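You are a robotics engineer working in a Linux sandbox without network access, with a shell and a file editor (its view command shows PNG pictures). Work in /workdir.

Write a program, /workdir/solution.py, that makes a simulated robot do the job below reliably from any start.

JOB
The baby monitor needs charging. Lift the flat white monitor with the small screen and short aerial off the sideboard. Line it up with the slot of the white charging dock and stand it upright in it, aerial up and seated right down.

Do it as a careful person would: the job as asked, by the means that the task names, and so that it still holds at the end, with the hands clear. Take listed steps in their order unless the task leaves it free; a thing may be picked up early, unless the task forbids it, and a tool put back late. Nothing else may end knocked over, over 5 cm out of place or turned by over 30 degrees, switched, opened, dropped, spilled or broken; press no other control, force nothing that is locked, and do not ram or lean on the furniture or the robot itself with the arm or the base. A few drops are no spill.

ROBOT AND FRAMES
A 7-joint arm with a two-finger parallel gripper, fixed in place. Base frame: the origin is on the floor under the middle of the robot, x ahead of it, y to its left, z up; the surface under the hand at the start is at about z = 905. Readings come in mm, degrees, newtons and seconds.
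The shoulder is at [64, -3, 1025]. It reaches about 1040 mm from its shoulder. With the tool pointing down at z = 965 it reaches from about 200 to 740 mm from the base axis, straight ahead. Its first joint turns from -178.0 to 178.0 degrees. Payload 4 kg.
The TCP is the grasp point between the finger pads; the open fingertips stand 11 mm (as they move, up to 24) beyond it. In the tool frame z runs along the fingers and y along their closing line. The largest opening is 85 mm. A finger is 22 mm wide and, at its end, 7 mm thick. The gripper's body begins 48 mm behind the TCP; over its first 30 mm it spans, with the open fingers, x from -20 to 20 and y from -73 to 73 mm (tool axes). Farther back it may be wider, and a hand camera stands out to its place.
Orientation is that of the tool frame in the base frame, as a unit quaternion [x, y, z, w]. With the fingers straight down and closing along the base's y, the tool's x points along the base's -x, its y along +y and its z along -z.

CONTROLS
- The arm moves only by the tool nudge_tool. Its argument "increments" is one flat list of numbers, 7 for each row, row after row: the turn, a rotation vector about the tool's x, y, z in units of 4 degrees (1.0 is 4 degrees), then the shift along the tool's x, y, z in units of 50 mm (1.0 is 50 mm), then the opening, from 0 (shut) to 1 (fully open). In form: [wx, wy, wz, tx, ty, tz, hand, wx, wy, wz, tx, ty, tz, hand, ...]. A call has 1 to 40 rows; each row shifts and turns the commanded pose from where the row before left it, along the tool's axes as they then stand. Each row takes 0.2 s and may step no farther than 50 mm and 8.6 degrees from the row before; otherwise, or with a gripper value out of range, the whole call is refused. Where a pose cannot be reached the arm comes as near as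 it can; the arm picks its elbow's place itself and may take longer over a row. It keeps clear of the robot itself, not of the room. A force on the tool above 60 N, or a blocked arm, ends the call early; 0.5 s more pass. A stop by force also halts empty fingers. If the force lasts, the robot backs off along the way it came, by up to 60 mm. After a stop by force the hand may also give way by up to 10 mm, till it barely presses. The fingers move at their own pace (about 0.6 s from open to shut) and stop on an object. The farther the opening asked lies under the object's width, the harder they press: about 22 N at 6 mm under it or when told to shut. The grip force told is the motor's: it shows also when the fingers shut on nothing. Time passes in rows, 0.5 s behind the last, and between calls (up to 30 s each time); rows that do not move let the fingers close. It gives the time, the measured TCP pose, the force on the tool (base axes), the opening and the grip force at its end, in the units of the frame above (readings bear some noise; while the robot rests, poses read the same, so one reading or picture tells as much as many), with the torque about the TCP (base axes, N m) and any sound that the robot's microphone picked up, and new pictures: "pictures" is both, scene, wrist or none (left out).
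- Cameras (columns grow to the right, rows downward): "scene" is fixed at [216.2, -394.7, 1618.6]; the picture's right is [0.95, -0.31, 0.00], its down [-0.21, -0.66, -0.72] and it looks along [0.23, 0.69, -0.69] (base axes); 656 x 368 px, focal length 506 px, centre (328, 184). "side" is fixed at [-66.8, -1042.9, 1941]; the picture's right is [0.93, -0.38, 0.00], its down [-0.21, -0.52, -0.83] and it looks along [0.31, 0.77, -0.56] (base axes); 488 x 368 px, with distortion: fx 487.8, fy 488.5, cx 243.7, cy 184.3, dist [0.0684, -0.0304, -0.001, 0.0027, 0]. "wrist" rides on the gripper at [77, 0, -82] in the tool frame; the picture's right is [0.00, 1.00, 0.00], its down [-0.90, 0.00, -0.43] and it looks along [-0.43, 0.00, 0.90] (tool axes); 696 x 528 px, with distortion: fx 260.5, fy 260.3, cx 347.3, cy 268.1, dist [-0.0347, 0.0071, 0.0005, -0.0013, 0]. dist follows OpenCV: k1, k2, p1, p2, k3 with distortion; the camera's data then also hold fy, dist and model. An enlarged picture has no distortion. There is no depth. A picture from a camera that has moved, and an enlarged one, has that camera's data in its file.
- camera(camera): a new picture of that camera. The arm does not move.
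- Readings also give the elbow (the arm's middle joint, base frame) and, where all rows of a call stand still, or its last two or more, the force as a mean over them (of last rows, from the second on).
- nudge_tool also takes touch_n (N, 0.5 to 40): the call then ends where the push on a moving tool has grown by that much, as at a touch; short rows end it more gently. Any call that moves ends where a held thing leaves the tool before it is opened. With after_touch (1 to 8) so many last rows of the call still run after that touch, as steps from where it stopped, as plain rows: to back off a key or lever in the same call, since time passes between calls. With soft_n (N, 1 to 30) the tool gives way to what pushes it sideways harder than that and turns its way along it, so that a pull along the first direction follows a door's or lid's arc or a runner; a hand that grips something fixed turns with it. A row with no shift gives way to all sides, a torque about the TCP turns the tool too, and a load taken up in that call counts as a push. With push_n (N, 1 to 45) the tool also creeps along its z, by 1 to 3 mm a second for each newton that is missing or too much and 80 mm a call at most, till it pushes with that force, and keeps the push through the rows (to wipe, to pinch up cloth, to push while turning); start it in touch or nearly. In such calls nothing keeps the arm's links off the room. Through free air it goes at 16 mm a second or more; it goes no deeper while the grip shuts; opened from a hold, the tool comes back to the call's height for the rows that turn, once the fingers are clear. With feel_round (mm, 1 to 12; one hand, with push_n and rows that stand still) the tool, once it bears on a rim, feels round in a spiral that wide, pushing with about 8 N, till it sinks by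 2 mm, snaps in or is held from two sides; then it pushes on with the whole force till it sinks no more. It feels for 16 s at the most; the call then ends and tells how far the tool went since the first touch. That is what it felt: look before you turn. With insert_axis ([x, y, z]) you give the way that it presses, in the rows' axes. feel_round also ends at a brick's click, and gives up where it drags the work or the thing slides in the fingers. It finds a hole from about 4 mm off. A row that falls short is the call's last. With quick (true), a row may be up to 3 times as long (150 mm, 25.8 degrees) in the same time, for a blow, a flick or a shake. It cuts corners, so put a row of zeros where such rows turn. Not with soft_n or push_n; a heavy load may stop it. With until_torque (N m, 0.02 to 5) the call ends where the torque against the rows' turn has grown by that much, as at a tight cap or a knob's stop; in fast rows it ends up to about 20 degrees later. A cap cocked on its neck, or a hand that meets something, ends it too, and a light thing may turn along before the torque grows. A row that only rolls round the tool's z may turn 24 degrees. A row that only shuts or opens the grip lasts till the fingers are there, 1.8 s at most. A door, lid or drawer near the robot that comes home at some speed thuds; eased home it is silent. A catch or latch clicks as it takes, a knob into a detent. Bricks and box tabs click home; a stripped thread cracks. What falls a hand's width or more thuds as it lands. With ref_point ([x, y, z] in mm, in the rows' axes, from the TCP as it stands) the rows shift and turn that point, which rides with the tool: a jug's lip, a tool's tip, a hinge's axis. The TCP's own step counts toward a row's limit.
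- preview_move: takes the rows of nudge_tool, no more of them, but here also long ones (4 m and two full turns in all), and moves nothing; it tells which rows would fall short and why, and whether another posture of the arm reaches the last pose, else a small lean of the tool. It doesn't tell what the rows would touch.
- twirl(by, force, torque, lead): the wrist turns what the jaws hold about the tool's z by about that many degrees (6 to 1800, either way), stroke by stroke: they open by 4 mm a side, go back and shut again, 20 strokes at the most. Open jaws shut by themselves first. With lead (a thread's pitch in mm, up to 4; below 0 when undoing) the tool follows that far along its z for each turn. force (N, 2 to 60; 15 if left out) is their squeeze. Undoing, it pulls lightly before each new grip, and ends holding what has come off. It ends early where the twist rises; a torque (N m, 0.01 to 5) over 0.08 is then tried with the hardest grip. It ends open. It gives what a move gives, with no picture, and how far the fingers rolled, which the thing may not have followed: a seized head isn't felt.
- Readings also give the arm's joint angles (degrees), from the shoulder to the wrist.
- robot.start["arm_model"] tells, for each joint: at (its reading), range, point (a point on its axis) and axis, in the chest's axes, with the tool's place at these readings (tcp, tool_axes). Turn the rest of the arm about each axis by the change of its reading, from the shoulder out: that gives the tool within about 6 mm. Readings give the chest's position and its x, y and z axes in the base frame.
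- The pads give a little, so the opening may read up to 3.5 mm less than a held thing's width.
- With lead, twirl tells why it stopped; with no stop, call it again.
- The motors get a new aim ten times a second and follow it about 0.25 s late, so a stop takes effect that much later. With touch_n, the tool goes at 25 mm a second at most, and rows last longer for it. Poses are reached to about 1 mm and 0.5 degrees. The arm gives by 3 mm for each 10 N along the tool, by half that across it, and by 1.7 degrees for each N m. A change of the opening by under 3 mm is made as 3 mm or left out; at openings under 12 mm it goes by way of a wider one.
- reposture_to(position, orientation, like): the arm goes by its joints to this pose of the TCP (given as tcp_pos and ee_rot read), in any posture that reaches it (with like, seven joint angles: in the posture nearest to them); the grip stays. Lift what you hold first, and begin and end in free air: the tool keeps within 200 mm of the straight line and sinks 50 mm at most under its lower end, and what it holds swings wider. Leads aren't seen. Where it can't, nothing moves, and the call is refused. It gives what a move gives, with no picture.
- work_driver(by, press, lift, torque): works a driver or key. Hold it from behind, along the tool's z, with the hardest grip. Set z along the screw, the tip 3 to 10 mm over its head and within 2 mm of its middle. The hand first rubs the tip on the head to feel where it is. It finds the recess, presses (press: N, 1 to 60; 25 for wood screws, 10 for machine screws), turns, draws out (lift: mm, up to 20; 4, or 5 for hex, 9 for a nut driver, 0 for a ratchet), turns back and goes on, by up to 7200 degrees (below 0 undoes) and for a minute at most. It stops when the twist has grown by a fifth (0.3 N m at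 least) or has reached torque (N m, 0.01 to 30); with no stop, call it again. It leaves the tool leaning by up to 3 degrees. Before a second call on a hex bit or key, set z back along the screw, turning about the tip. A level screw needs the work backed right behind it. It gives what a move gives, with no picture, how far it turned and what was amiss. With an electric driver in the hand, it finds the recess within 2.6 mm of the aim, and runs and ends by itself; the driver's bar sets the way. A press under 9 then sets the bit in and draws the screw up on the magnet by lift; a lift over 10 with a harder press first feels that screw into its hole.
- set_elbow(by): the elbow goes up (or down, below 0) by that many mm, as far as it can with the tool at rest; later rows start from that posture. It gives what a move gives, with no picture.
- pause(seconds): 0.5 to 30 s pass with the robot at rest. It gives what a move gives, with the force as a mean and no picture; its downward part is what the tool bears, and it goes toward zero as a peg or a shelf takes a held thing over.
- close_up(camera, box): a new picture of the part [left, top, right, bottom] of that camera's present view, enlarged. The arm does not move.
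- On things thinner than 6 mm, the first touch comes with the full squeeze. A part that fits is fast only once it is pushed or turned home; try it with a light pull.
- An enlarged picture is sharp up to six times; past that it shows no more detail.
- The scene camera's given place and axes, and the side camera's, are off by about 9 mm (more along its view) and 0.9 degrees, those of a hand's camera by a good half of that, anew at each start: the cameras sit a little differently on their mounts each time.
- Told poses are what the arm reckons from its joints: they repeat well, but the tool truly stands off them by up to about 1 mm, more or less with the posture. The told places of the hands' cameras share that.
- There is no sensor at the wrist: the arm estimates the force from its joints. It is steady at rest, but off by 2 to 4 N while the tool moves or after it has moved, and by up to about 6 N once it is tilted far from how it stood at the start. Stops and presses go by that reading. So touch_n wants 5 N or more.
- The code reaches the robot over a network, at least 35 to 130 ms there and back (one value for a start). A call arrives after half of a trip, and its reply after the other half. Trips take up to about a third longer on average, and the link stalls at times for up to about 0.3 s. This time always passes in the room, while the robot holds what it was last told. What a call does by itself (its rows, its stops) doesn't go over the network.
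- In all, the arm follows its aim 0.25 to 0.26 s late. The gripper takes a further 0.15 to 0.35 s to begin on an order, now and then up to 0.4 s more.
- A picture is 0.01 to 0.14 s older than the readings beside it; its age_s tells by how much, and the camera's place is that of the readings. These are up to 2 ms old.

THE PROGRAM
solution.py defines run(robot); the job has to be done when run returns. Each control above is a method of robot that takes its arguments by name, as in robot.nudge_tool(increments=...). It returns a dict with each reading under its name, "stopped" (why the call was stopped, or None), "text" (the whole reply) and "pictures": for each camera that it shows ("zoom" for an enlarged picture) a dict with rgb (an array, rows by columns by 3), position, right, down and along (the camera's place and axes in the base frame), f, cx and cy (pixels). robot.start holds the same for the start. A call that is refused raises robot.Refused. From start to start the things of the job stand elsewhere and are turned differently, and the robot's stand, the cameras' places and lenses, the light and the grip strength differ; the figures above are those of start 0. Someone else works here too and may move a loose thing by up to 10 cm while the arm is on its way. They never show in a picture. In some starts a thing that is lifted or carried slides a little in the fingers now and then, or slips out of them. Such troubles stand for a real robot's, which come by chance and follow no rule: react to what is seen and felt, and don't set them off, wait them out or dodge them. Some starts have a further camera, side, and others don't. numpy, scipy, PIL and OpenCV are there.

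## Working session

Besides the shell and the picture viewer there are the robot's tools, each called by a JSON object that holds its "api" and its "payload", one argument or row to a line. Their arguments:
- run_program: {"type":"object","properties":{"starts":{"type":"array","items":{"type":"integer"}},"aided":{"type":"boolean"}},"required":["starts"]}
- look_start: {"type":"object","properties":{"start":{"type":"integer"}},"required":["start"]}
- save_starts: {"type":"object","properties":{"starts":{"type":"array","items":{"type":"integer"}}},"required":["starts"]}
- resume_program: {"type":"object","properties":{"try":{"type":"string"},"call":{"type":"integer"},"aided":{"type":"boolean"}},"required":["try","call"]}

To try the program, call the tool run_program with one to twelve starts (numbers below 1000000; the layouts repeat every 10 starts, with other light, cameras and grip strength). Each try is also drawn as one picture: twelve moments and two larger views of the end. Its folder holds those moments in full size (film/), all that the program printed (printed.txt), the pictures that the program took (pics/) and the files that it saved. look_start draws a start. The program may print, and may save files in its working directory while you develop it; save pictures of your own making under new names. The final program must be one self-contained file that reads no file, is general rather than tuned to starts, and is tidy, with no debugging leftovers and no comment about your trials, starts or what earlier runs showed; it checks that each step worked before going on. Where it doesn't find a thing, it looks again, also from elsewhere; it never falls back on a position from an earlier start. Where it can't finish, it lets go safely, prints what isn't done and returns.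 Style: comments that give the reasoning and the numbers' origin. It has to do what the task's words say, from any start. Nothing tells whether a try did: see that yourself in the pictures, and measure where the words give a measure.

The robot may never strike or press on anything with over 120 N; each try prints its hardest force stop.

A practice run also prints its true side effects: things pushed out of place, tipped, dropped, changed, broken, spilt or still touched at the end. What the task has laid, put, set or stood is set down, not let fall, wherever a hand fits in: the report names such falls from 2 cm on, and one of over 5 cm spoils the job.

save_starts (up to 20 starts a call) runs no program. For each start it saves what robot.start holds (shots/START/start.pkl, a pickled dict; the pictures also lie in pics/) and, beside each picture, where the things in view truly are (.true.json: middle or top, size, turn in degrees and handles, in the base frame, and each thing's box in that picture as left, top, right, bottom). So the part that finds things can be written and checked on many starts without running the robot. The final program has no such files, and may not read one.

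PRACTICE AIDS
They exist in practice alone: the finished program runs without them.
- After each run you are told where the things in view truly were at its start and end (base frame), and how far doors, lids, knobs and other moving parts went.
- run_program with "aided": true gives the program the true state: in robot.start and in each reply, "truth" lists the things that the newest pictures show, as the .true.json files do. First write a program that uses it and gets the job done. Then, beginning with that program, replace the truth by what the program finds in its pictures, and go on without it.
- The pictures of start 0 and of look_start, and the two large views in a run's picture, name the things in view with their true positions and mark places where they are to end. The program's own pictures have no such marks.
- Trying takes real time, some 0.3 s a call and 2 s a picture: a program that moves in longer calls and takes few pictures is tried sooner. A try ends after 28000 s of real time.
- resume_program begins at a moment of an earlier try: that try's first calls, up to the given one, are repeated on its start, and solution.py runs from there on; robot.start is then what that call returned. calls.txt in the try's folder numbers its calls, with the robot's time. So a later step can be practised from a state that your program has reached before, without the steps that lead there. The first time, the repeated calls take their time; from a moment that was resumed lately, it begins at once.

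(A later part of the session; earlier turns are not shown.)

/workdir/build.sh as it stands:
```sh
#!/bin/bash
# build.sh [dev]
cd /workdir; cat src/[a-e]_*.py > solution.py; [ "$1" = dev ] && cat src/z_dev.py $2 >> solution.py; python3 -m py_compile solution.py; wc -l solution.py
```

```bash
cd /workdir && cat src/d_job.py
```

```text
# ---------------------------------------------------------------------------------------- the job

class Trouble(Exception):
    """A step did not work out. The job goes on from a new look."""


class Slipped(Trouble):
    """The monitor has left the fingers."""


class Stuck(Exception):
    """The job cannot be finished."""


class Job:
    def __init__(self, robot):
        self.robot, self.reading = robot, robot.start
        self.arm, self.planner = Arm(robot.start), None
        self.white, self.mount = None, np.eye(4)
        self.places = {}  # the last known pose of each thing
        self.opening = OPEN  # as asked of the fingers
        self.grip = None  # the grip, as last measured, while the monitor is held
        self.aside = 0.0  # how far from the slot's middle the cord makes the monitor go in

    # Moving

    @property
    def tool(self):
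        pose = shift(self.reading["tcp_pos"])
        pose[:3, :3] = Rotation.from_quat(self.reading["ee_rot"]).as_matrix()
        return pose

    @property
    def joints(self):
        return np.array(self.reading["joint angles"], float)

    def send(self, changes, **options):
        rows = [np.r_[turn_of(change) / 4, change[:3, 3] / 50, self.opening / OPEN] for change in changes]
        self.reading = self.robot.nudge_tool(increments=np.ravel(rows).tolist(), **options)
        if self.grip:
            self.places[MONITOR] = self.tool @ invert(self.grip.pose)
            lost = "left the tool" in (self.reading["stopped"] or "")
            if lost or self.reading["grip_width"] < self.grip.width - 6:
                self.grip = None
                raise Slipped("The monitor slipped out of the fingers.")
        return self.reading["stopped"] is None

    def move(self, path, step=40, degrees=7.9, **options):
        """Follow a path in rows of at most that step and turn. Tells whether nothing stopped it."""
        poses = [self.tool]
        for goal in path:
            poses += sweep(poses[-1], goal, step, degrees)
        del poses[0]
        while poses:
            poses = [self.tool] + sweep(self.tool, poses[0], step, degrees) + poses[1:]
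            if not self.send([invert(a) @ b for a, b in zip(poses, poses[1:41])], **options):
                return False
            poses = poses[41:]
        return True

    def travel(self, path):
        self.opening = OPEN
        if not self.move(path):
            raise Trouble("Something was in the hand's way.")

    def set_fingers(self, opening):
        self.opening = opening
        self.send([np.eye(4)] * 2)

    def withdraw(self):
        """Draw the empty hand back along its fingers, to the height at which it travels."""
        width = self.reading["grip_width"]
        if 3 < width < self.opening - 3 or self.opening < 3 < width:  # the fingers are on something
            self.set_fingers(min(width + 25, OPEN))
        if hand_height(self.tool) < SAFE - 5:
            self.move([backed_off(self.tool, 0)], step=15)

    def go_up_to(self, pose):
        """Take a plain posture high over the top. The way there is made in free air."""
        self.withdraw()
        place = self.tool[:3, 3]
        inner = np.r_[place[:2] * min(1, 450 / norm(place[:2])), max(place[2], TOP + 280)]
        self.opening = OPEN
        self.move([placed_at(self.tool, shift(inner))])
        self.reading = self.robot.reposture_to(
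            position=pose[:3, 3].tolist(), orientation=Rotation.from_matrix(pose[:3, :3]).as_quat().tolist(),
            like=self.arm.posture(pose).tolist())

    # Looking

    def view_of(self, picture):
        return View(picture, self.white, self.mount)

    def look(self):
        picture = self.robot.camera(camera="wrist")["pictures"]["wrist"]
        if self.white is None:
            self.white = white_of(picture)
        return self.view_of(picture)

    def enlarge(self, view, thing, pose):
        """An enlarged picture of a thing in the present wide view."""
        pixels = view.project(apply(pose, thing.points))
        margin = 25 * view.scale(apply(pose, thing.middle))
        box = np.clip([pixels.min(axis=0) - margin, pixels.max(axis=0) + margin], 0, view.size)
        if (box[1] - box[0]).min() < 20:
            return view
        reply = self.robot.close_up(camera="wrist", box=box.astype(int).ravel().tolist())
        return self.view_of(reply["pictures"]["zoom"])

    def besides(self, thing):
        return [(other, pose) for other, pose in self.places.items() if other is not thing]

    def search(self, view, thing):
        """Look for a thing all over a wide view. Gives an enlarged view of it, or None."""
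        others = self.besides(thing)

        def fitted(view, pose):
            if self.planner:
                return measure(view, thing, pose, others)
            return settle(view, thing, pose, LEVEL, others)

        found = by_merit(settle(view, thing, pose, LEVEL, others) for pose in guesses(view, thing, others))
        seeds = [pose for pose, _ in found[:6]] + [pose for other, pose in self.places.items() if other is thing]
        best = None
        for pose, worth in by_merit(fitted(view, pose) for pose in seeds)[:3]:
            if worth < 0.4 or (best and (best[1] > 0.85 or distance(thing, pose, best[0]) < 15)):
                continue
            close = self.enlarge(view, thing, pose)
            pose, worth = fitted(close, pose)
            if worth > (best[1] if best else 0.6):
                best = pose, worth, close
        if best is None:
            return None
        self.places[thing] = best[0]
        if self.planner:
            self.planner.dock = self.places[DOCK]
        return best[2]

    def overviews(self, heading):
        """Go to one high place after another and give the wide view from each.

        The hand leans outward to take in the wall, and is turned by 40 degrees to keep its last
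        joint from the end of its range.
        """
        side = -np.copysign(40, self.joints[6])
        for sideways, yaw in ((0, side), (0, -side), (-45, -side), (45, -side), (90, -side), (-90, -side)):
            pose = turn((heading + sideways) * Z) @ shift([450, 0, TOP + 320]) @ turn(-18 * Y)
            try:
                self.go_up_to(pose @ turn(yaw * Z) @ DOWN)
            except self.robot.Refused:
                continue
            yield self.look()

    def rough_heading(self):
        """The direction of the things, as the fixed camera shows them; else where it is aimed."""
        picture = self.robot.start["pictures"]["scene"]
        view = View(picture, white_of(picture), np.eye(4))
        places = []
        for thing in (MONITOR, DOCK):
            found = [settle(view, thing, pose, LEVEL) for pose in guesses(view, thing)]
            pose, worth = max(found, key=lambda option: option[1], default=(None, 0))
            if worth > 0.75:
                places.append(pose[:3, 3])
        eye, aim = view.camera[:3, 3], view.camera[:3, 2]
        return bearing(np.mean(places, axis=0) if places else eye + aim * (TOP - eye[2]) / aim[2])

    def view_closely(self, thing, earlier=(), **options):
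        target = apply(self.places[thing], thing.middle)
        path = self.planner.viewpoint(self.joints, self.tool, target, self.places[MONITOR], earlier, **options)
        if path is None:
            return next(self.overviews(bearing(target)), None) or self.look()
        self.travel(path)
        return self.look()

    def locate(self, thing):
        """Find a thing anew: from near its last place, from two other sides, then from high up."""
        earlier = []
        for _ in range(3):
            earlier.append(self.view_closely(thing, earlier))
            close = self.search(earlier[-1], thing)
            if close:
                return close
        for view in self.overviews(bearing(self.places[thing][:3, 3])):
            close = self.search(view, thing)
            if close:
                return close
        raise Stuck(f"the {thing.name} is not to be seen on the sideboard")

    def track(self, thing):
        """Measure a thing again where it should be, and raise Trouble if it is not there."""
        view, others, before = self.look(), self.besides(thing), self.places[thing]
        near, far = (fit([view], thing, before, ON_TOP, others, reaches) for reaches in (NARROW, WIDE))
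        pose, worth = by_merit((pose, merit(view, thing, pose, others) - doubt)
                               for pose, doubt in ((near, 0), (before, 0.02), (far, 0.1)))[0]
        if worth < 0.3 or distance(thing, pose, before) > 15:
            self.search(view, thing)  # to keep clear of its new place
            raise Trouble(f"The {thing.name} is no longer where it was.")
        self.places[thing] = pose
        self.planner.dock = self.places[DOCK]

    # The steps

    def survey(self):
        """Find the monitor, the dock and the wall."""
        wide = None
        for view in self.overviews(self.rough_heading()):
            if MONITOR not in self.places:
                self.search(view, MONITOR)
            if DOCK not in self.places and self.search(view, DOCK):
                wide = view
            if len(self.places) == 2:
                break
        else:
            raise Stuck("the monitor and its dock were not both found")
        self.planner = Planner(self.arm, Room(wide, self.places[DOCK], self.places[MONITOR]), self.places[DOCK])
        return wide

    def calibrate(self, wide):
        """Fit the camera's mount and the dock together, in views from several sides."""
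        views = []
        for _ in range(6):
            view = self.view_closely(DOCK, views)
            others = self.besides(DOCK)
            close = self.enlarge(view, DOCK, self.places[DOCK])
            pose, worth = settle(close, DOCK, self.places[DOCK], LEVEL, others)
            if worth < 0.5:  # it has been moved, so the views so far are of no use
                views = [self.locate(DOCK)]
                continue
            views.append(close)
            pose = on_top(*pose[:2, 3], bearing(pose[:3, 0]))
            if len(views) >= 2:
                pose = fit(views, DOCK, pose, ON_TOP, others, calibrate=True)
                if min(merit(view, DOCK, pose, others) for view in views) > 0.5:
                    break
                views = views[-1:]
            self.places[DOCK] = pose
        else:
            raise Stuck("the dock could not be measured")
        self.mount = wide.mount = views[0].mount
        self.places[DOCK] = max((face_right_way(view, DOCK, pose) for view in views), key=lambda found: found[1])[0]
        # The first view is now better understood.
        self.places[MONITOR] = fit([wide], MONITOR, rested(self.places[MONITOR]), ON_TOP, self.besides(MONITOR))
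        self.planner = Planner(self.arm, Room(wide, self.places[DOCK], self.places[MONITOR]), self.places[DOCK])
        return views

    def clear_slot(self, views):
        """If the dock's own cord lies across the slot, ease it to the slot's nearer end."""
        if self.planner.gap(self.places[MONITOR]) < WAITING:  # no room for the hand
            return
        for _ in range(2):
            cord = cord_in_slot(views, self.places[DOCK])
            if cord is None:
                return
            self.aside = -np.copysign(2.5, cord)
            if abs(cord) > 35.5:  # from there the monitor's rounded corner wedges it aside
                return
            print("The cord lies across the slot; moving it aside.")
            self.squeeze_cord(cord)
            views = [self.locate(DOCK)]

    def squeeze_cord(self, cord):
        """One finger goes into the slot behind the cord, the other outside the slot's end wall.

        Closing them draws the cord to that wall with no net push on the loose dock.
        """
        def pose(opening, outer, attitude):
            tips = [np.copysign(outer - opening / 2, cord), 0, SEAT + 6]
            return self.places[DOCK] @ shift(tips) @ attitude @ shift(-fingertip(opening) * Z)

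        wide = 67 - abs(cord)  # 5 mm outside the wall, and 8 mm behind the cord's side
        attitudes = [turn(lean * X) @ turn(yaw * Z) @ DOWN for lean in (0, -15, 15, -25, 25) for yaw in (-90, 90)]
        attitudes.sort(key=lambda attitude: self.planner.cost(backed_off(pose(wide, 56, attitude)), OPEN)
                       + 2 * angle(attitude[:3, 2], -Z))
        for attitude in attitudes:
            down = pose(wide, 56, attitude)
            path, after = self.planner.travel(self.joints, self.tool, backed_off(down))
            if self.planner.follow(after, [shift(25 * Z) @ down], wide) is not None:
                break
        else:
            return
        self.travel(path)
        self.opening = wide
        self.move([pose(wide, 56, attitude) @ shift(-40 * Z)], step=20)
        self.track(DOCK)
        if self.move([pose(wide, 56, attitude)], step=5, touch_n=6):
            for opening in np.r_[np.arange(wide - 8, 14, -8), 12]:
                self.move([pose(opening, 50.5, attitude)], step=3)
                self.set_fingers(opening if opening > 12 else 0)
            self.set_fingers(24)
        self.withdraw()

    def pick(self, grip):
        """Close in on the monitor, looking again before each stage, and take it."""
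        self.track(MONITOR)
        self.move([self.places[MONITOR] @ grip.pose @ shift(-62 * Z)], step=20)  # the tips still short of it
        self.track(MONITOR)
        self.move([self.places[MONITOR] @ grip.pose @ shift(-55 * Z)])
        self.move([self.places[MONITOR] @ grip.pose], step=5, touch_n=8)
        self.track(MONITOR)
        if norm((self.places[MONITOR] @ grip.pose - self.tool)[:3, 3]) > 5:
            raise Trouble("The fingers did not get round the monitor.")
        self.set_fingers(0)
        if not -5 < self.reading["grip_width"] - grip.width < 2.5:  # the pads give up to 3.5 mm
            raise Trouble("The fingers did not close on the monitor as planned.")
        self.grip = copy.copy(grip)

    def check_hold(self):
        """Measure how the monitor sits in the fingers. Gives how far it has moved in them."""
        before = self.places[MONITOR]
        pose, worth = in_fingers(self.look(), self.tool, before)
        if worth < 0.3:
            raise Trouble("The monitor cannot be made out in the fingers.")
        self.places[MONITOR], self.grip.pose = pose, invert(pose) @ self.tool
        # With the TCP beyond the monitor's body, less than half of the pads is on it.
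        if lowest(pose) < 3 or (np.abs(self.grip.pose[:3, 3] - MONITOR.middle) > [38, 14, 52]).any():
            raise Trouble("The monitor has slid too far in the fingers.")
        return distance(MONITOR, pose, before)

    def move_held(self, path, **options):
        """Take the monitor along a path, at a walk: 50 mm and 20 degrees a second."""
        options = {"step": 10, "degrees": 4, **options}
        return self.move([pose @ self.grip.pose for pose in path], **options)

    def carry(self, path, goal):
        """Lift the monitor and follow a path piece by piece, with a look at the hold after each."""
        count = 1
        while path:
            if not self.move_held(path[:count]):
                raise Trouble("Something was in the monitor's way.")
            path, count = path[count:], 6
            if self.check_hold() > 5:
                print("The monitor has slid in the fingers; allowing for it.")
                path = self.planner.carry(self.joints, self.places[MONITOR], self.grip, goal)
                if path is None:
                    raise Trouble("As it is now held, the monitor cannot be brought to its place.")

    def press_down(self, monitor, height, force):
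        """Lower the monitor until it is felt to bear. Gives the height of its foot then."""
        self.move_held([hung(monitor, height - 10)], step=3, touch_n=force)
        return lowest(self.places[MONITOR])

    def lift_aside(self, spot):
        """Take the monitor up out of the dock's reach and over to a spot on the top."""
        raised = hung(self.places[MONITOR], max(lowest(self.places[MONITOR]), OVER))
        self.move_held([raised, shift(np.r_[(spot - apply(raised, MONITOR.middle))[:2], 0]) @ raised])

    def insert(self, backwards):
        """From the free spot: over the slot, line up, and down until it stands on the slot's floor."""
        spot = apply(self.places[MONITOR], MONITOR.middle)
        for aside in self.aside + np.array([0, 0, -2, 2]):
            goal = self.planner.in_dock(backwards)
            self.move_held([hung(placed_at(goal, self.places[MONITOR]), OVER), hung(goal, OVER)], step=14)
            self.track(DOCK)
            goal = self.planner.in_dock(backwards, np.clip(aside, -4, 4))
            self.move_held([hung(goal, RIM + 8)], step=4, touch_n=8)
            # A second push adds to the first, to pass a corner that catches on the rim or the cord.
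            # If that ends well within the collar, the monitor has only slid a little and is down.
            if self.press_down(goal, SEAT, 8) < SEAT + 3 or self.press_down(goal, SEAT, 14) < SEAT + 8:
                return
            print("The monitor did not go right down; lifting it to try again.")
            self.lift_aside(spot)
            self.check_hold()
        raise Trouble("The monitor does not go into the slot.")

    def let_go(self):
        opening, self.grip = self.grip.opening, None
        self.set_fingers(opening)
        self.move([backed_off(self.tool)], step=15)

    def put_down(self):
        """Set the monitor flat on the top, where it is or else beside the dock, and let go."""
        if lowest(self.places[MONITOR]) > 3:
            if self.planner.gap(self.places[MONITOR]) < WAITING - 10:
                self.lift_aside(self.planner.free_spots(self.places[MONITOR], RESTING)[0])
            monitor = self.places[MONITOR]
            if self.move_held([hung(rested(monitor), lowest(monitor))], touch_n=6):
                self.press_down(rested(monitor), -10, 6)
        self.let_go()

    def transfer(self):
        """Bring the monitor into the dock or, if one grip cannot do that, one stage nearer."""
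        choice = self.planner.choose(self.joints, self.tool, self.places[MONITOR])
        if choice is None:  # the arm's posture may be the reason
            for _ in itertools.islice(self.overviews(bearing(self.places[MONITOR][:3, 3])), 2):
                choice = self.planner.choose(self.joints, self.tool, self.places[MONITOR])
                if choice:
                    break
            else:
                raise Stuck("there is no way to take the monitor where it is")
        grip, goal, approach, path = choice
        try:
            self.travel(approach)
            self.pick(grip)
        except Trouble:
            grip.cost += 40  # another grip gets its turn
            raise
        self.carry([hung(self.places[MONITOR])] + path[1:], goal)
        if self.planner.gap(goal) < 20:
            self.insert(backwards=goal[:3, 0] @ self.places[DOCK][:3, 0] < 0)
        elif self.press_down(goal, 0, 6) > 5:
            raise Trouble("The monitor met something on the way down.")
        self.let_go()

    def seated(self):
        """Find the monitor with the hand clear of it, and tell whether it stands in the slot.

        It has 4 and 3 mm of play there, and a fit errs by 2 mm.
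        """
        self.withdraw()
        self.locate(MONITOR)
        if self.planner.gap(self.places[MONITOR]) > 20:
            return False
        self.track(DOCK)
        inside = invert(self.places[DOCK]) @ self.places[MONITOR]
        return (np.abs(inside[:3, 3] - SEAT * Z) < [8, 6, 4]).all() and angle(inside[:3, 2], Z) < 8

    def work(self):
        views = self.calibrate(self.survey())
        for attempt in range(16):
            try:
                if self.grip:
                    self.put_down()
                if attempt:
                    if self.seated():
                        return
                    views = [self.locate(DOCK)]
                self.clear_slot(views)
                self.transfer()
            except Trouble as trouble:
                print(trouble)
        raise Stuck("it would not go in after many tries")


def run(robot):
    job = Job(robot)
    try:
        job.work()
        print("The monitor stands in its dock, seated right down.")
    except (Stuck, Trouble, robot.Refused) as reason:
        with contextlib.suppress(Trouble, robot.Refused):
            if job.grip:
                job.put_down()
        with contextlib.suppress(robot.Refused):
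            job.withdraw()
        print(f"The monitor is not in its dock: {reason}")
```

```bash
cd /workdir && cat dev/x_drop.py && cat src/z_dev.py && cat dev/brief.py && cat dev/edit.py && ls runs | tail -30
```

```text
_insert = Job.insert; _done = []
def _ins(self, backwards):
    if _done: return _insert(self, backwards)
    _done.append(1)
    rng = np.random.default_rng(int(self.robot.start['pictures']['wrist']['rgb'].sum()))
    kind = rng.choice(KINDS); m = self.places[MONITOR]; c = shift(MONITOR.middle)
    print('SCENARIO', kind)
    if kind == 'lie':
        tilt = min((m @ c @ turn(s * 25 * X) @ invert(c) for s in (-1, 1)), key=lambda p: self.planner.cost(p @ self.grip.pose, 40) + 300 * (self.planner.room.depth(p[:3, 3] + 250 * p[:3, 2]) > 330) + 5 * rng.random())
        self.move_held([hung(tilt, 8)])
    elif kind == 'side':
        tilt = min((m @ c @ turn(s * 58 * Y) @ invert(c) for s in (-1, 1)), key=lambda p: self.planner.cost(hung(p, 8) @ self.grip.pose, 40))
        self.move_held([hung(tilt, 30), hung(tilt, 5)])
    elif kind == 'dock':
        g = self.planner.in_dock(backwards) @ shift([rng.uniform(-30, 30), rng.uniform(-18, 18), 0])
        self.move_held([hung(m, OVER), hung(g, OVER)])
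    self.opening = OPEN; self.grip = None; self.send([np.eye(4)] * 6)
    self.places[MONITOR] = hung(placed_at(m, self.places[MONITOR]))
    raise Slipped('test drop')
Job.insert = _ins


# ---- development wrapper
import pickle, time, traceback, builtins
np.set_printoptions(precision=1, suppress=True, linewidth=200)
_out = open('out.txt', 'w'); _log = []; _T = {}
def dbg(*a): builtins.print(*a, file=_out, flush=True)
def print(*a): builtins.print(*a); dbg('PRINT', *a)
def _pose(P):
    return f"{P[:3,3]-[0,0,TOP]} yaw {bearing(P[:3,0]):.1f} tilt {angle(P[:3,2],Z):.1f}"
class _Rec:
    def __init__(s, robot): s._r = robot; s.start = robot.start; s.Refused = robot.Refused; _log.append(dict(robot.start, tag='start')); s.n = 0
    def __getattr__(s, name):
        f = getattr(s._r, name)
        def call(**kw):
            r = f(**kw); s.n += 1
            tag = '/'.join(fr.name for fr in traceback.extract_stack()[:-1] if fr.name in vars(Job) and fr.name not in ('work', 'send', 'move', 'look', 'transfer'))
            _log.append(dict(r, tag=tag, mount=_job[0].mount, white=_job[0].white, places={k.name: v for k, v in _job[0].places.items()}))
            for t in r.get('truth', []):
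                if t['name'] == 'baby monitor': _T['m'] = f"TRUE m {t['centre']} yaw {t['yaw']} tilt {t['tilt']} foot {t['foot_top_z'][0]-905}"
                if t['name'] == 'baby monitor dock' and 'centre' in t: _T['d'] = f"d {t['centre']} {t['yaw']}"
            if name in ('nudge_tool', 'reposture_to'):
                far = [k for k in r if k.startswith('out of reach')]
                dbg(f"{s.n:3d} {tag[-34:]:34s} t={r['time_s']} n={len(kw.get('increments', []))//7} p={np.array(r['tcp_pos'])-[0,0,TOP]} F={r['wrist_force']} w={r['grip_width']} q={np.round(r['joint angles']).astype(int)}", (r['stopped'] or '')[:60], 'FAR' if far else '', r.get('sound', ''))
            else: dbg(f"{s.n:3d} {tag[-34:]:34s} {name}", *((_T.get('m', ''), _T.get('d', '')) if 'truth' in r else ()))
            return r
        return call
_job = []
def _trace(name):
    f = getattr(Job, name)
    def g(self, *a, **k):
        if not _job: _job.append(self)
        try: r = f(self, *a, **k)
        except Trouble:
            if name == 'check_hold': dbg('      hold', self.grip.pose[:3, 3], self.grip.pose[:3, 2], f'foot {lowest(self.places[MONITOR]):.1f} moved 99 merit {_m[0]}')
            if name == 'track': dbg('      track FAILED', a[0].name, _m[0])
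            raise
        th = a[0] if a and isinstance(a[0], Thing) else a[1] if len(a) > 1 and isinstance(a[1], Thing) else DOCK if name == 'calibrate' else MONITOR
        if name == 'check_hold': dbg('      hold', self.grip.pose[:3, 3], self.grip.pose[:3, 2], f'foot {lowest(self.places[MONITOR]):.1f} moved {r:.1f} merit {_m[0]}')
        elif name == 'pick': dbg('      grip', a[0].width, a[0].pose[:3, 3], a[0].pose[:3, 2], a[0].pose[:3, 0])
        elif name == 'press_down': dbg(f'      foot {r:.1f}')
        elif name == 'seated': dbg('      seated', r, _pose(invert(self.places[DOCK]) @ self.places[MONITOR] @ shift(TOP * Z * 0) + shift(TOP * Z) - np.eye(4)))
        elif name != '__init__' and th in self.places: dbg('     ', name, th.name, _pose(self.places[th]), 'NONE' if name == 'search' and r is None else '', _m[0], *((self.mount[:3, 3], turn_of(self.mount)) if name == 'calibrate' else ()))
        return r
    setattr(Job, name, g)
for _n in ('__init__', 'search', 'track', 'calibrate', 'check_hold', 'pick', 'press_down', 'seated'): _trace(_n)
_m = ['']; _merit = merit; _best = [0]
def merit(view, *a, **k):
    r = _merit(view, *a, **k)
    if _best[0] is not view: _best[:] = [view, -9]
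    _best[1] = max(_best[1], r); _m[0] = f'{_best[1]:.2f}'
    return r
_cord = cord_in_slot
def cord_in_slot(*a): r = _cord(*a); dbg('      cord', r); return r
_run = run
def run(robot):
    try: _run(_Rec(robot))
    finally: pickle.dump(_log, open('log.pkl', 'wb'))
import sys,glob,re
for d in sorted(glob.glob(f'/workdir/runs/{sys.argv[1]}*')):
    print('==',d.split('/')[-1])
    try: L=open(d+'/out.txt').read().split('\n')
    except Exception as e: print(e); continue
    true=''
    for l in L:
        m=re.search(r'TRUE (.*)',l)
        if m: true=m.group(1).replace('.0','')
        if re.match(r'\s+(grip|foot|cord|seated)',l) or l.startswith('PRINT'): print(l[:150])
        elif re.match(r'\s+hold',l):
            mv=float(re.search(r'moved (\S+)',l).group(1)); me=float(l.split()[-1])
            if mv>3 or me<.35: print(l,'|',true[:60])
        elif re.match(r'\s+(track|search|calibrate)',l):
            me=float(re.findall(r' (-?\d\.\d\d)',l)[-1])
            if me<.6 or 'NONE' in l: print(l,'|',true)
        elif ('stopped' in l and 'press_down' not in l) or 'FAR' in l: print(re.sub(r' +',' ',l)[:190])
def edit(p,pairs):
    p='/workdir/src/'+p; s=open(p).read()
    for old,new in pairs:
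        if isinstance(old,tuple):
            a=s.index(old[0]); b=s.index(old[1],a) if old[1] else len(s); s=s[:a]+new+s[b:]
        else:
            assert s.count(old)==1,(s.count(old),old); s=s.replace(old,new)
    open(p,'w').write(s)
009_start19
010_start19
011_start2
012_start2
013_start0
013_start1
013_start3
013_start4
013_start5
013_start6
013_start7
013_start8
013_start9
014_start20
014_start21
014_start22
014_start23
014_start24
014_start25
014_start26
014_start27
014_start28
014_start29
015_start28
016_start30
016_start31
016_start33
016_start35
016_start37
016_start39
```

```bash
cd /workdir && (echo "KINDS=['dock']"; cat dev/x_drop.py) > /tmp/x.py; ./build.sh dev /tmp/x.py
```

```text
1307 solution.py
```

{"api": "run_program", "payload": {
  "starts": [40,41,43,44,46,47],
  "aided": true
}}

```text
start 40: the program ran to its end; ended at 129 s after 72 calls; force stops 0; side effects: none; picture: runs/017_start40/film.png
truly, at the start (base frame, mm): baby monitor middle [576.0, 15.0, 972.0], turned -51.0 degrees; baby monitor dock top [535.0, 162.0, 917.0], turned -73.0 degrees; baby monitor dock middle [535.0, 162.0, 920.0], turned -73.0 degrees; monitor dock cord middle [684.0, 175.0, 934.0]; monitor dock plug middle [742.0, 219.0, 1045.0], turned -45.0 degrees; monitor dock socket switch middle [780.0, 195.0, 1065.0], turned to 20.0 degrees (shut 0.0, open 20.0)
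truly, at the end (base frame, mm): baby monitor middle [538.0, 163.0, 984.0], turned -73.0 degrees; baby monitor dock top [535.0, 162.0, 917.0], turned -73.0 degrees; baby monitor dock middle [535.0, 162.0, 920.0], turned -73.0 degrees; monitor dock cord middle [684.0, 175.0, 934.0]; monitor dock plug middle [742.0, 219.0, 1045.0], turned -45.0 degrees; monitor dock socket switch middle [780.0, 195.0, 1065.0], turned to 20.0 degrees (shut 0.0, open 20.0)
truly, parts that move: monitor dock socket switch turns from 0 (shut) to 20 (open) degrees: 20 at the start, 20 to 20 on the way, 20 at the end; sideboard drawer slides from 0 (shut) to 260 (open) mm: 0 at the start, 0 to 0 on the way, 0 at the end
SCENARIO dock
test drop
The monitor stands in its dock, seated right down.

start 41: the program ran to its end; ended at 162 s after 103 calls; force stops 0; side effects: monitor dock was pushed out of place; picture: runs/017_start41/film.png
truly, at the start (base frame, mm): baby monitor middle [659.0, -134.0, 972.0], turned -61.0 degrees; baby monitor dock top [571.0, 127.0, 917.0], turned 38.0 degrees; baby monitor dock middle [571.0, 127.0, 920.0], turned 38.0 degrees; monitor dock cord middle [662.0, 183.0, 948.0]; monitor dock plug middle [778.0, 184.0, 1045.0], turned -45.0 degrees
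truly, at the end (base frame, mm): baby monitor middle [496.0, 148.0, 984.0], turned -48.0 degrees; baby monitor dock top [496.0, 148.0, 917.0], turned -47.0 degrees; baby monitor dock middle [496.0, 148.0, 920.0], turned -47.0 degrees; monitor dock cord middle [661.0, 173.0, 949.0]; monitor dock plug middle [778.0, 184.0, 1045.0], turned -45.0 degrees; monitor dock socket switch middle [815.0, 159.0, 1065.0], turned to 20.0 degrees (shut 0.0, open 20.0)
truly, parts that move: monitor dock socket switch turns from 0 (shut) to 20 (open) degrees: 20 at the start, 20 to 20 on the way, 20 at the end; sideboard drawer slides from 0 (shut) to 260 (open) mm: 0 at the start, 0 to 0 on the way, 0 at the end
SCENARIO dock
test drop
The monitor has slid in the fingers; allowing for it.
The monitor has slid in the fingers; allowing for it.
As it is now held, the monitor cannot be brought to its place.
The monitor stands in its dock, seated right down.

start 43: the program ran to its end; ended at 151 s after 102 calls; force stops 0; side effects: none; picture: runs/017_start43/film.png
truly, at the start (base frame, mm): baby monitor middle [525.0, 4.0, 972.0], turned -168.0 degrees; baby monitor dock top [642.0, 232.0, 917.0], turned 39.0 degrees; baby monitor dock middle [642.0, 232.0, 920.0], turned 39.0 degrees; monitor dock plug middle [742.0, 219.0, 1045.0], turned -45.0 degrees; monitor dock cord middle [673.0, 285.0, 954.0]; monitor dock socket switch middle [780.0, 195.0, 1065.0], turned to 20.0 degrees (shut 0.0, open 20.0)
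truly, at the end (base frame, mm): baby monitor middle [644.0, 233.0, 984.0], turned 39.0 degrees; baby monitor dock top [642.0, 232.0, 917.0], turned 39.0 degrees; monitor dock plug middle [742.0, 219.0, 1045.0], turned -45.0 degrees; monitor dock socket switch middle [780.0, 195.0, 1065.0], turned to 20.0 degrees (shut 0.0, open 20.0); monitor dock cord middle [673.0, 285.0, 954.0]; baby monitor dock middle [642.0, 232.0, 920.0], turned 39.0 degrees
truly, parts that move: monitor dock socket switch turns from 0 (shut) to 20 (open) degrees: 20 at the start, 20 to 20 on the way, 20 at the end
The monitor has slid too far in the fingers.
The monitor has slid too far in the fingers.
The monitor has slid in the fingers; allowing for it.
The monitor has slid in the fingers; allowing for it.
The monitor has slid in the fingers; allowing for it.
SCENARIO dock
test drop
The monitor stands in its dock, seated right down.

start 44: the program ran to its end; ended at 145 s after 94 calls; force stops 0; side effects: none; picture: runs/017_start44/film.png
truly, at the start (base frame, mm): baby monitor middle [547.0, -58.0, 972.0], turned 34.0 degrees; baby monitor dock top [798.0, 49.0, 917.0], turned 120.0 degrees; monitor dock cord middle [759.0, 128.0, 932.0]; baby monitor dock middle [798.0, 49.0, 920.0], turned 120.0 degrees; monitor dock plug middle [778.0, 184.0, 1045.0], turned -45.0 degrees
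truly, at the end (base frame, mm): baby monitor middle [798.0, 49.0, 984.0], turned 118.0 degrees; baby monitor dock top [798.0, 49.0, 917.0], turned 120.0 degrees; monitor dock socket switch middle [815.0, 159.0, 1065.0], turned to 20.0 degrees (shut 0.0, open 20.0); monitor dock plug middle [778.0, 184.0, 1045.0], turned -45.0 degrees; baby monitor dock middle [798.0, 49.0, 920.0], turned 120.0 degrees; monitor dock cord middle [759.0, 128.0, 932.0]; sideboard drawer middle [795.0, -195.0, 751.0], slid to 0.0 (shut 0.0, open 260.0)
truly, parts that move: monitor dock socket switch turns from 0 (shut) to 20 (open) degrees: 20 at the start, 20 to 20 on the way, 20 at the end; sideboard drawer slides from 0 (shut) to 260 (open) mm: 0 at the start, 0 to 0 on the way, 0 at the end; radio volume knob turns from 0 (shut) to 270 (open) degrees: 0 at the start, 0 to 0 on the way, 0 at the end
The monitor has slid too far in the fingers.
The monitor has slid too far in the fingers.
SCENARIO dock
test drop
The monitor stands in its dock, seated right down.

start 46: the program ran to its end; ended at 167 s after 79 calls; force stops 0; side effects: baby monitor tipped; picture: runs/017_start46/film.png
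truly, at the start (base frame, mm): baby monitor middle [680.0, -265.0, 972.0], turned 127.0 degrees; baby monitor dock top [589.0, 152.0, 917.0], turned 98.0 degrees; baby monitor dock middle [589.0, 152.0, 920.0], turned 98.0 degrees; monitor dock cord middle [628.0, 202.0, 950.0]
truly, at the end (base frame, mm): baby monitor middle [511.0, 149.0, 931.0], turned 96.0 degrees; baby monitor dock top [590.0, 152.0, 917.0], turned 98.0 degrees
truly, parts that move: monitor dock socket switch turns from 0 (shut) to 20 (open) degrees: 20 at the start, 20 to 20 on the way, 20 at the end; sideboard drawer slides from 0 (shut) to 260 (open) mm: 0 at the start, 0 to 0 on the way, 0 at the end; radio volume knob turns from 0 (shut) to 270 (open) degrees: 0 at the start, 0 to 0 on the way, 0 at the end; radio tuning knob turns from 0 (shut) to 270 (open) degrees: 0 at the start, 0 to 0 on the way, 0 at the end
The monitor has slid too far in the fingers.
SCENARIO dock
test drop
The monitor is not in its dock: the monitor is not to be seen on the sideboard

start 47: the program ran to its end; ended at 139 s after 64 calls; force stops 0; side effects: baby monitor tipped; picture: runs/017_start47/film.png
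truly, at the start (base frame, mm): baby monitor middle [581.0, -42.0, 972.0], turned -6.0 degrees; baby monitor dock top [623.0, 116.0, 917.0], turned 73.0 degrees; baby monitor dock middle [623.0, 116.0, 920.0], turned 73.0 degrees; monitor dock cord middle [675.0, 175.0, 941.0]
truly, at the end (base frame, mm): baby monitor middle [579.0, -2.0, 955.0], turned -109.0 degrees; baby monitor dock top [623.0, 116.0, 917.0], turned 73.0 degrees
truly, parts that move: monitor dock socket switch turns from 0 (shut) to 20 (open) degrees: 20 at the start, 20 to 20 on the way, 20 at the end; sideboard drawer slides from 0 (shut) to 260 (open) mm: 0 at the start, 0 to 0 on the way, 0 at the end
SCENARIO dock
test drop
The monitor is not in its dock: the monitor is not to be seen on the sideboard
```

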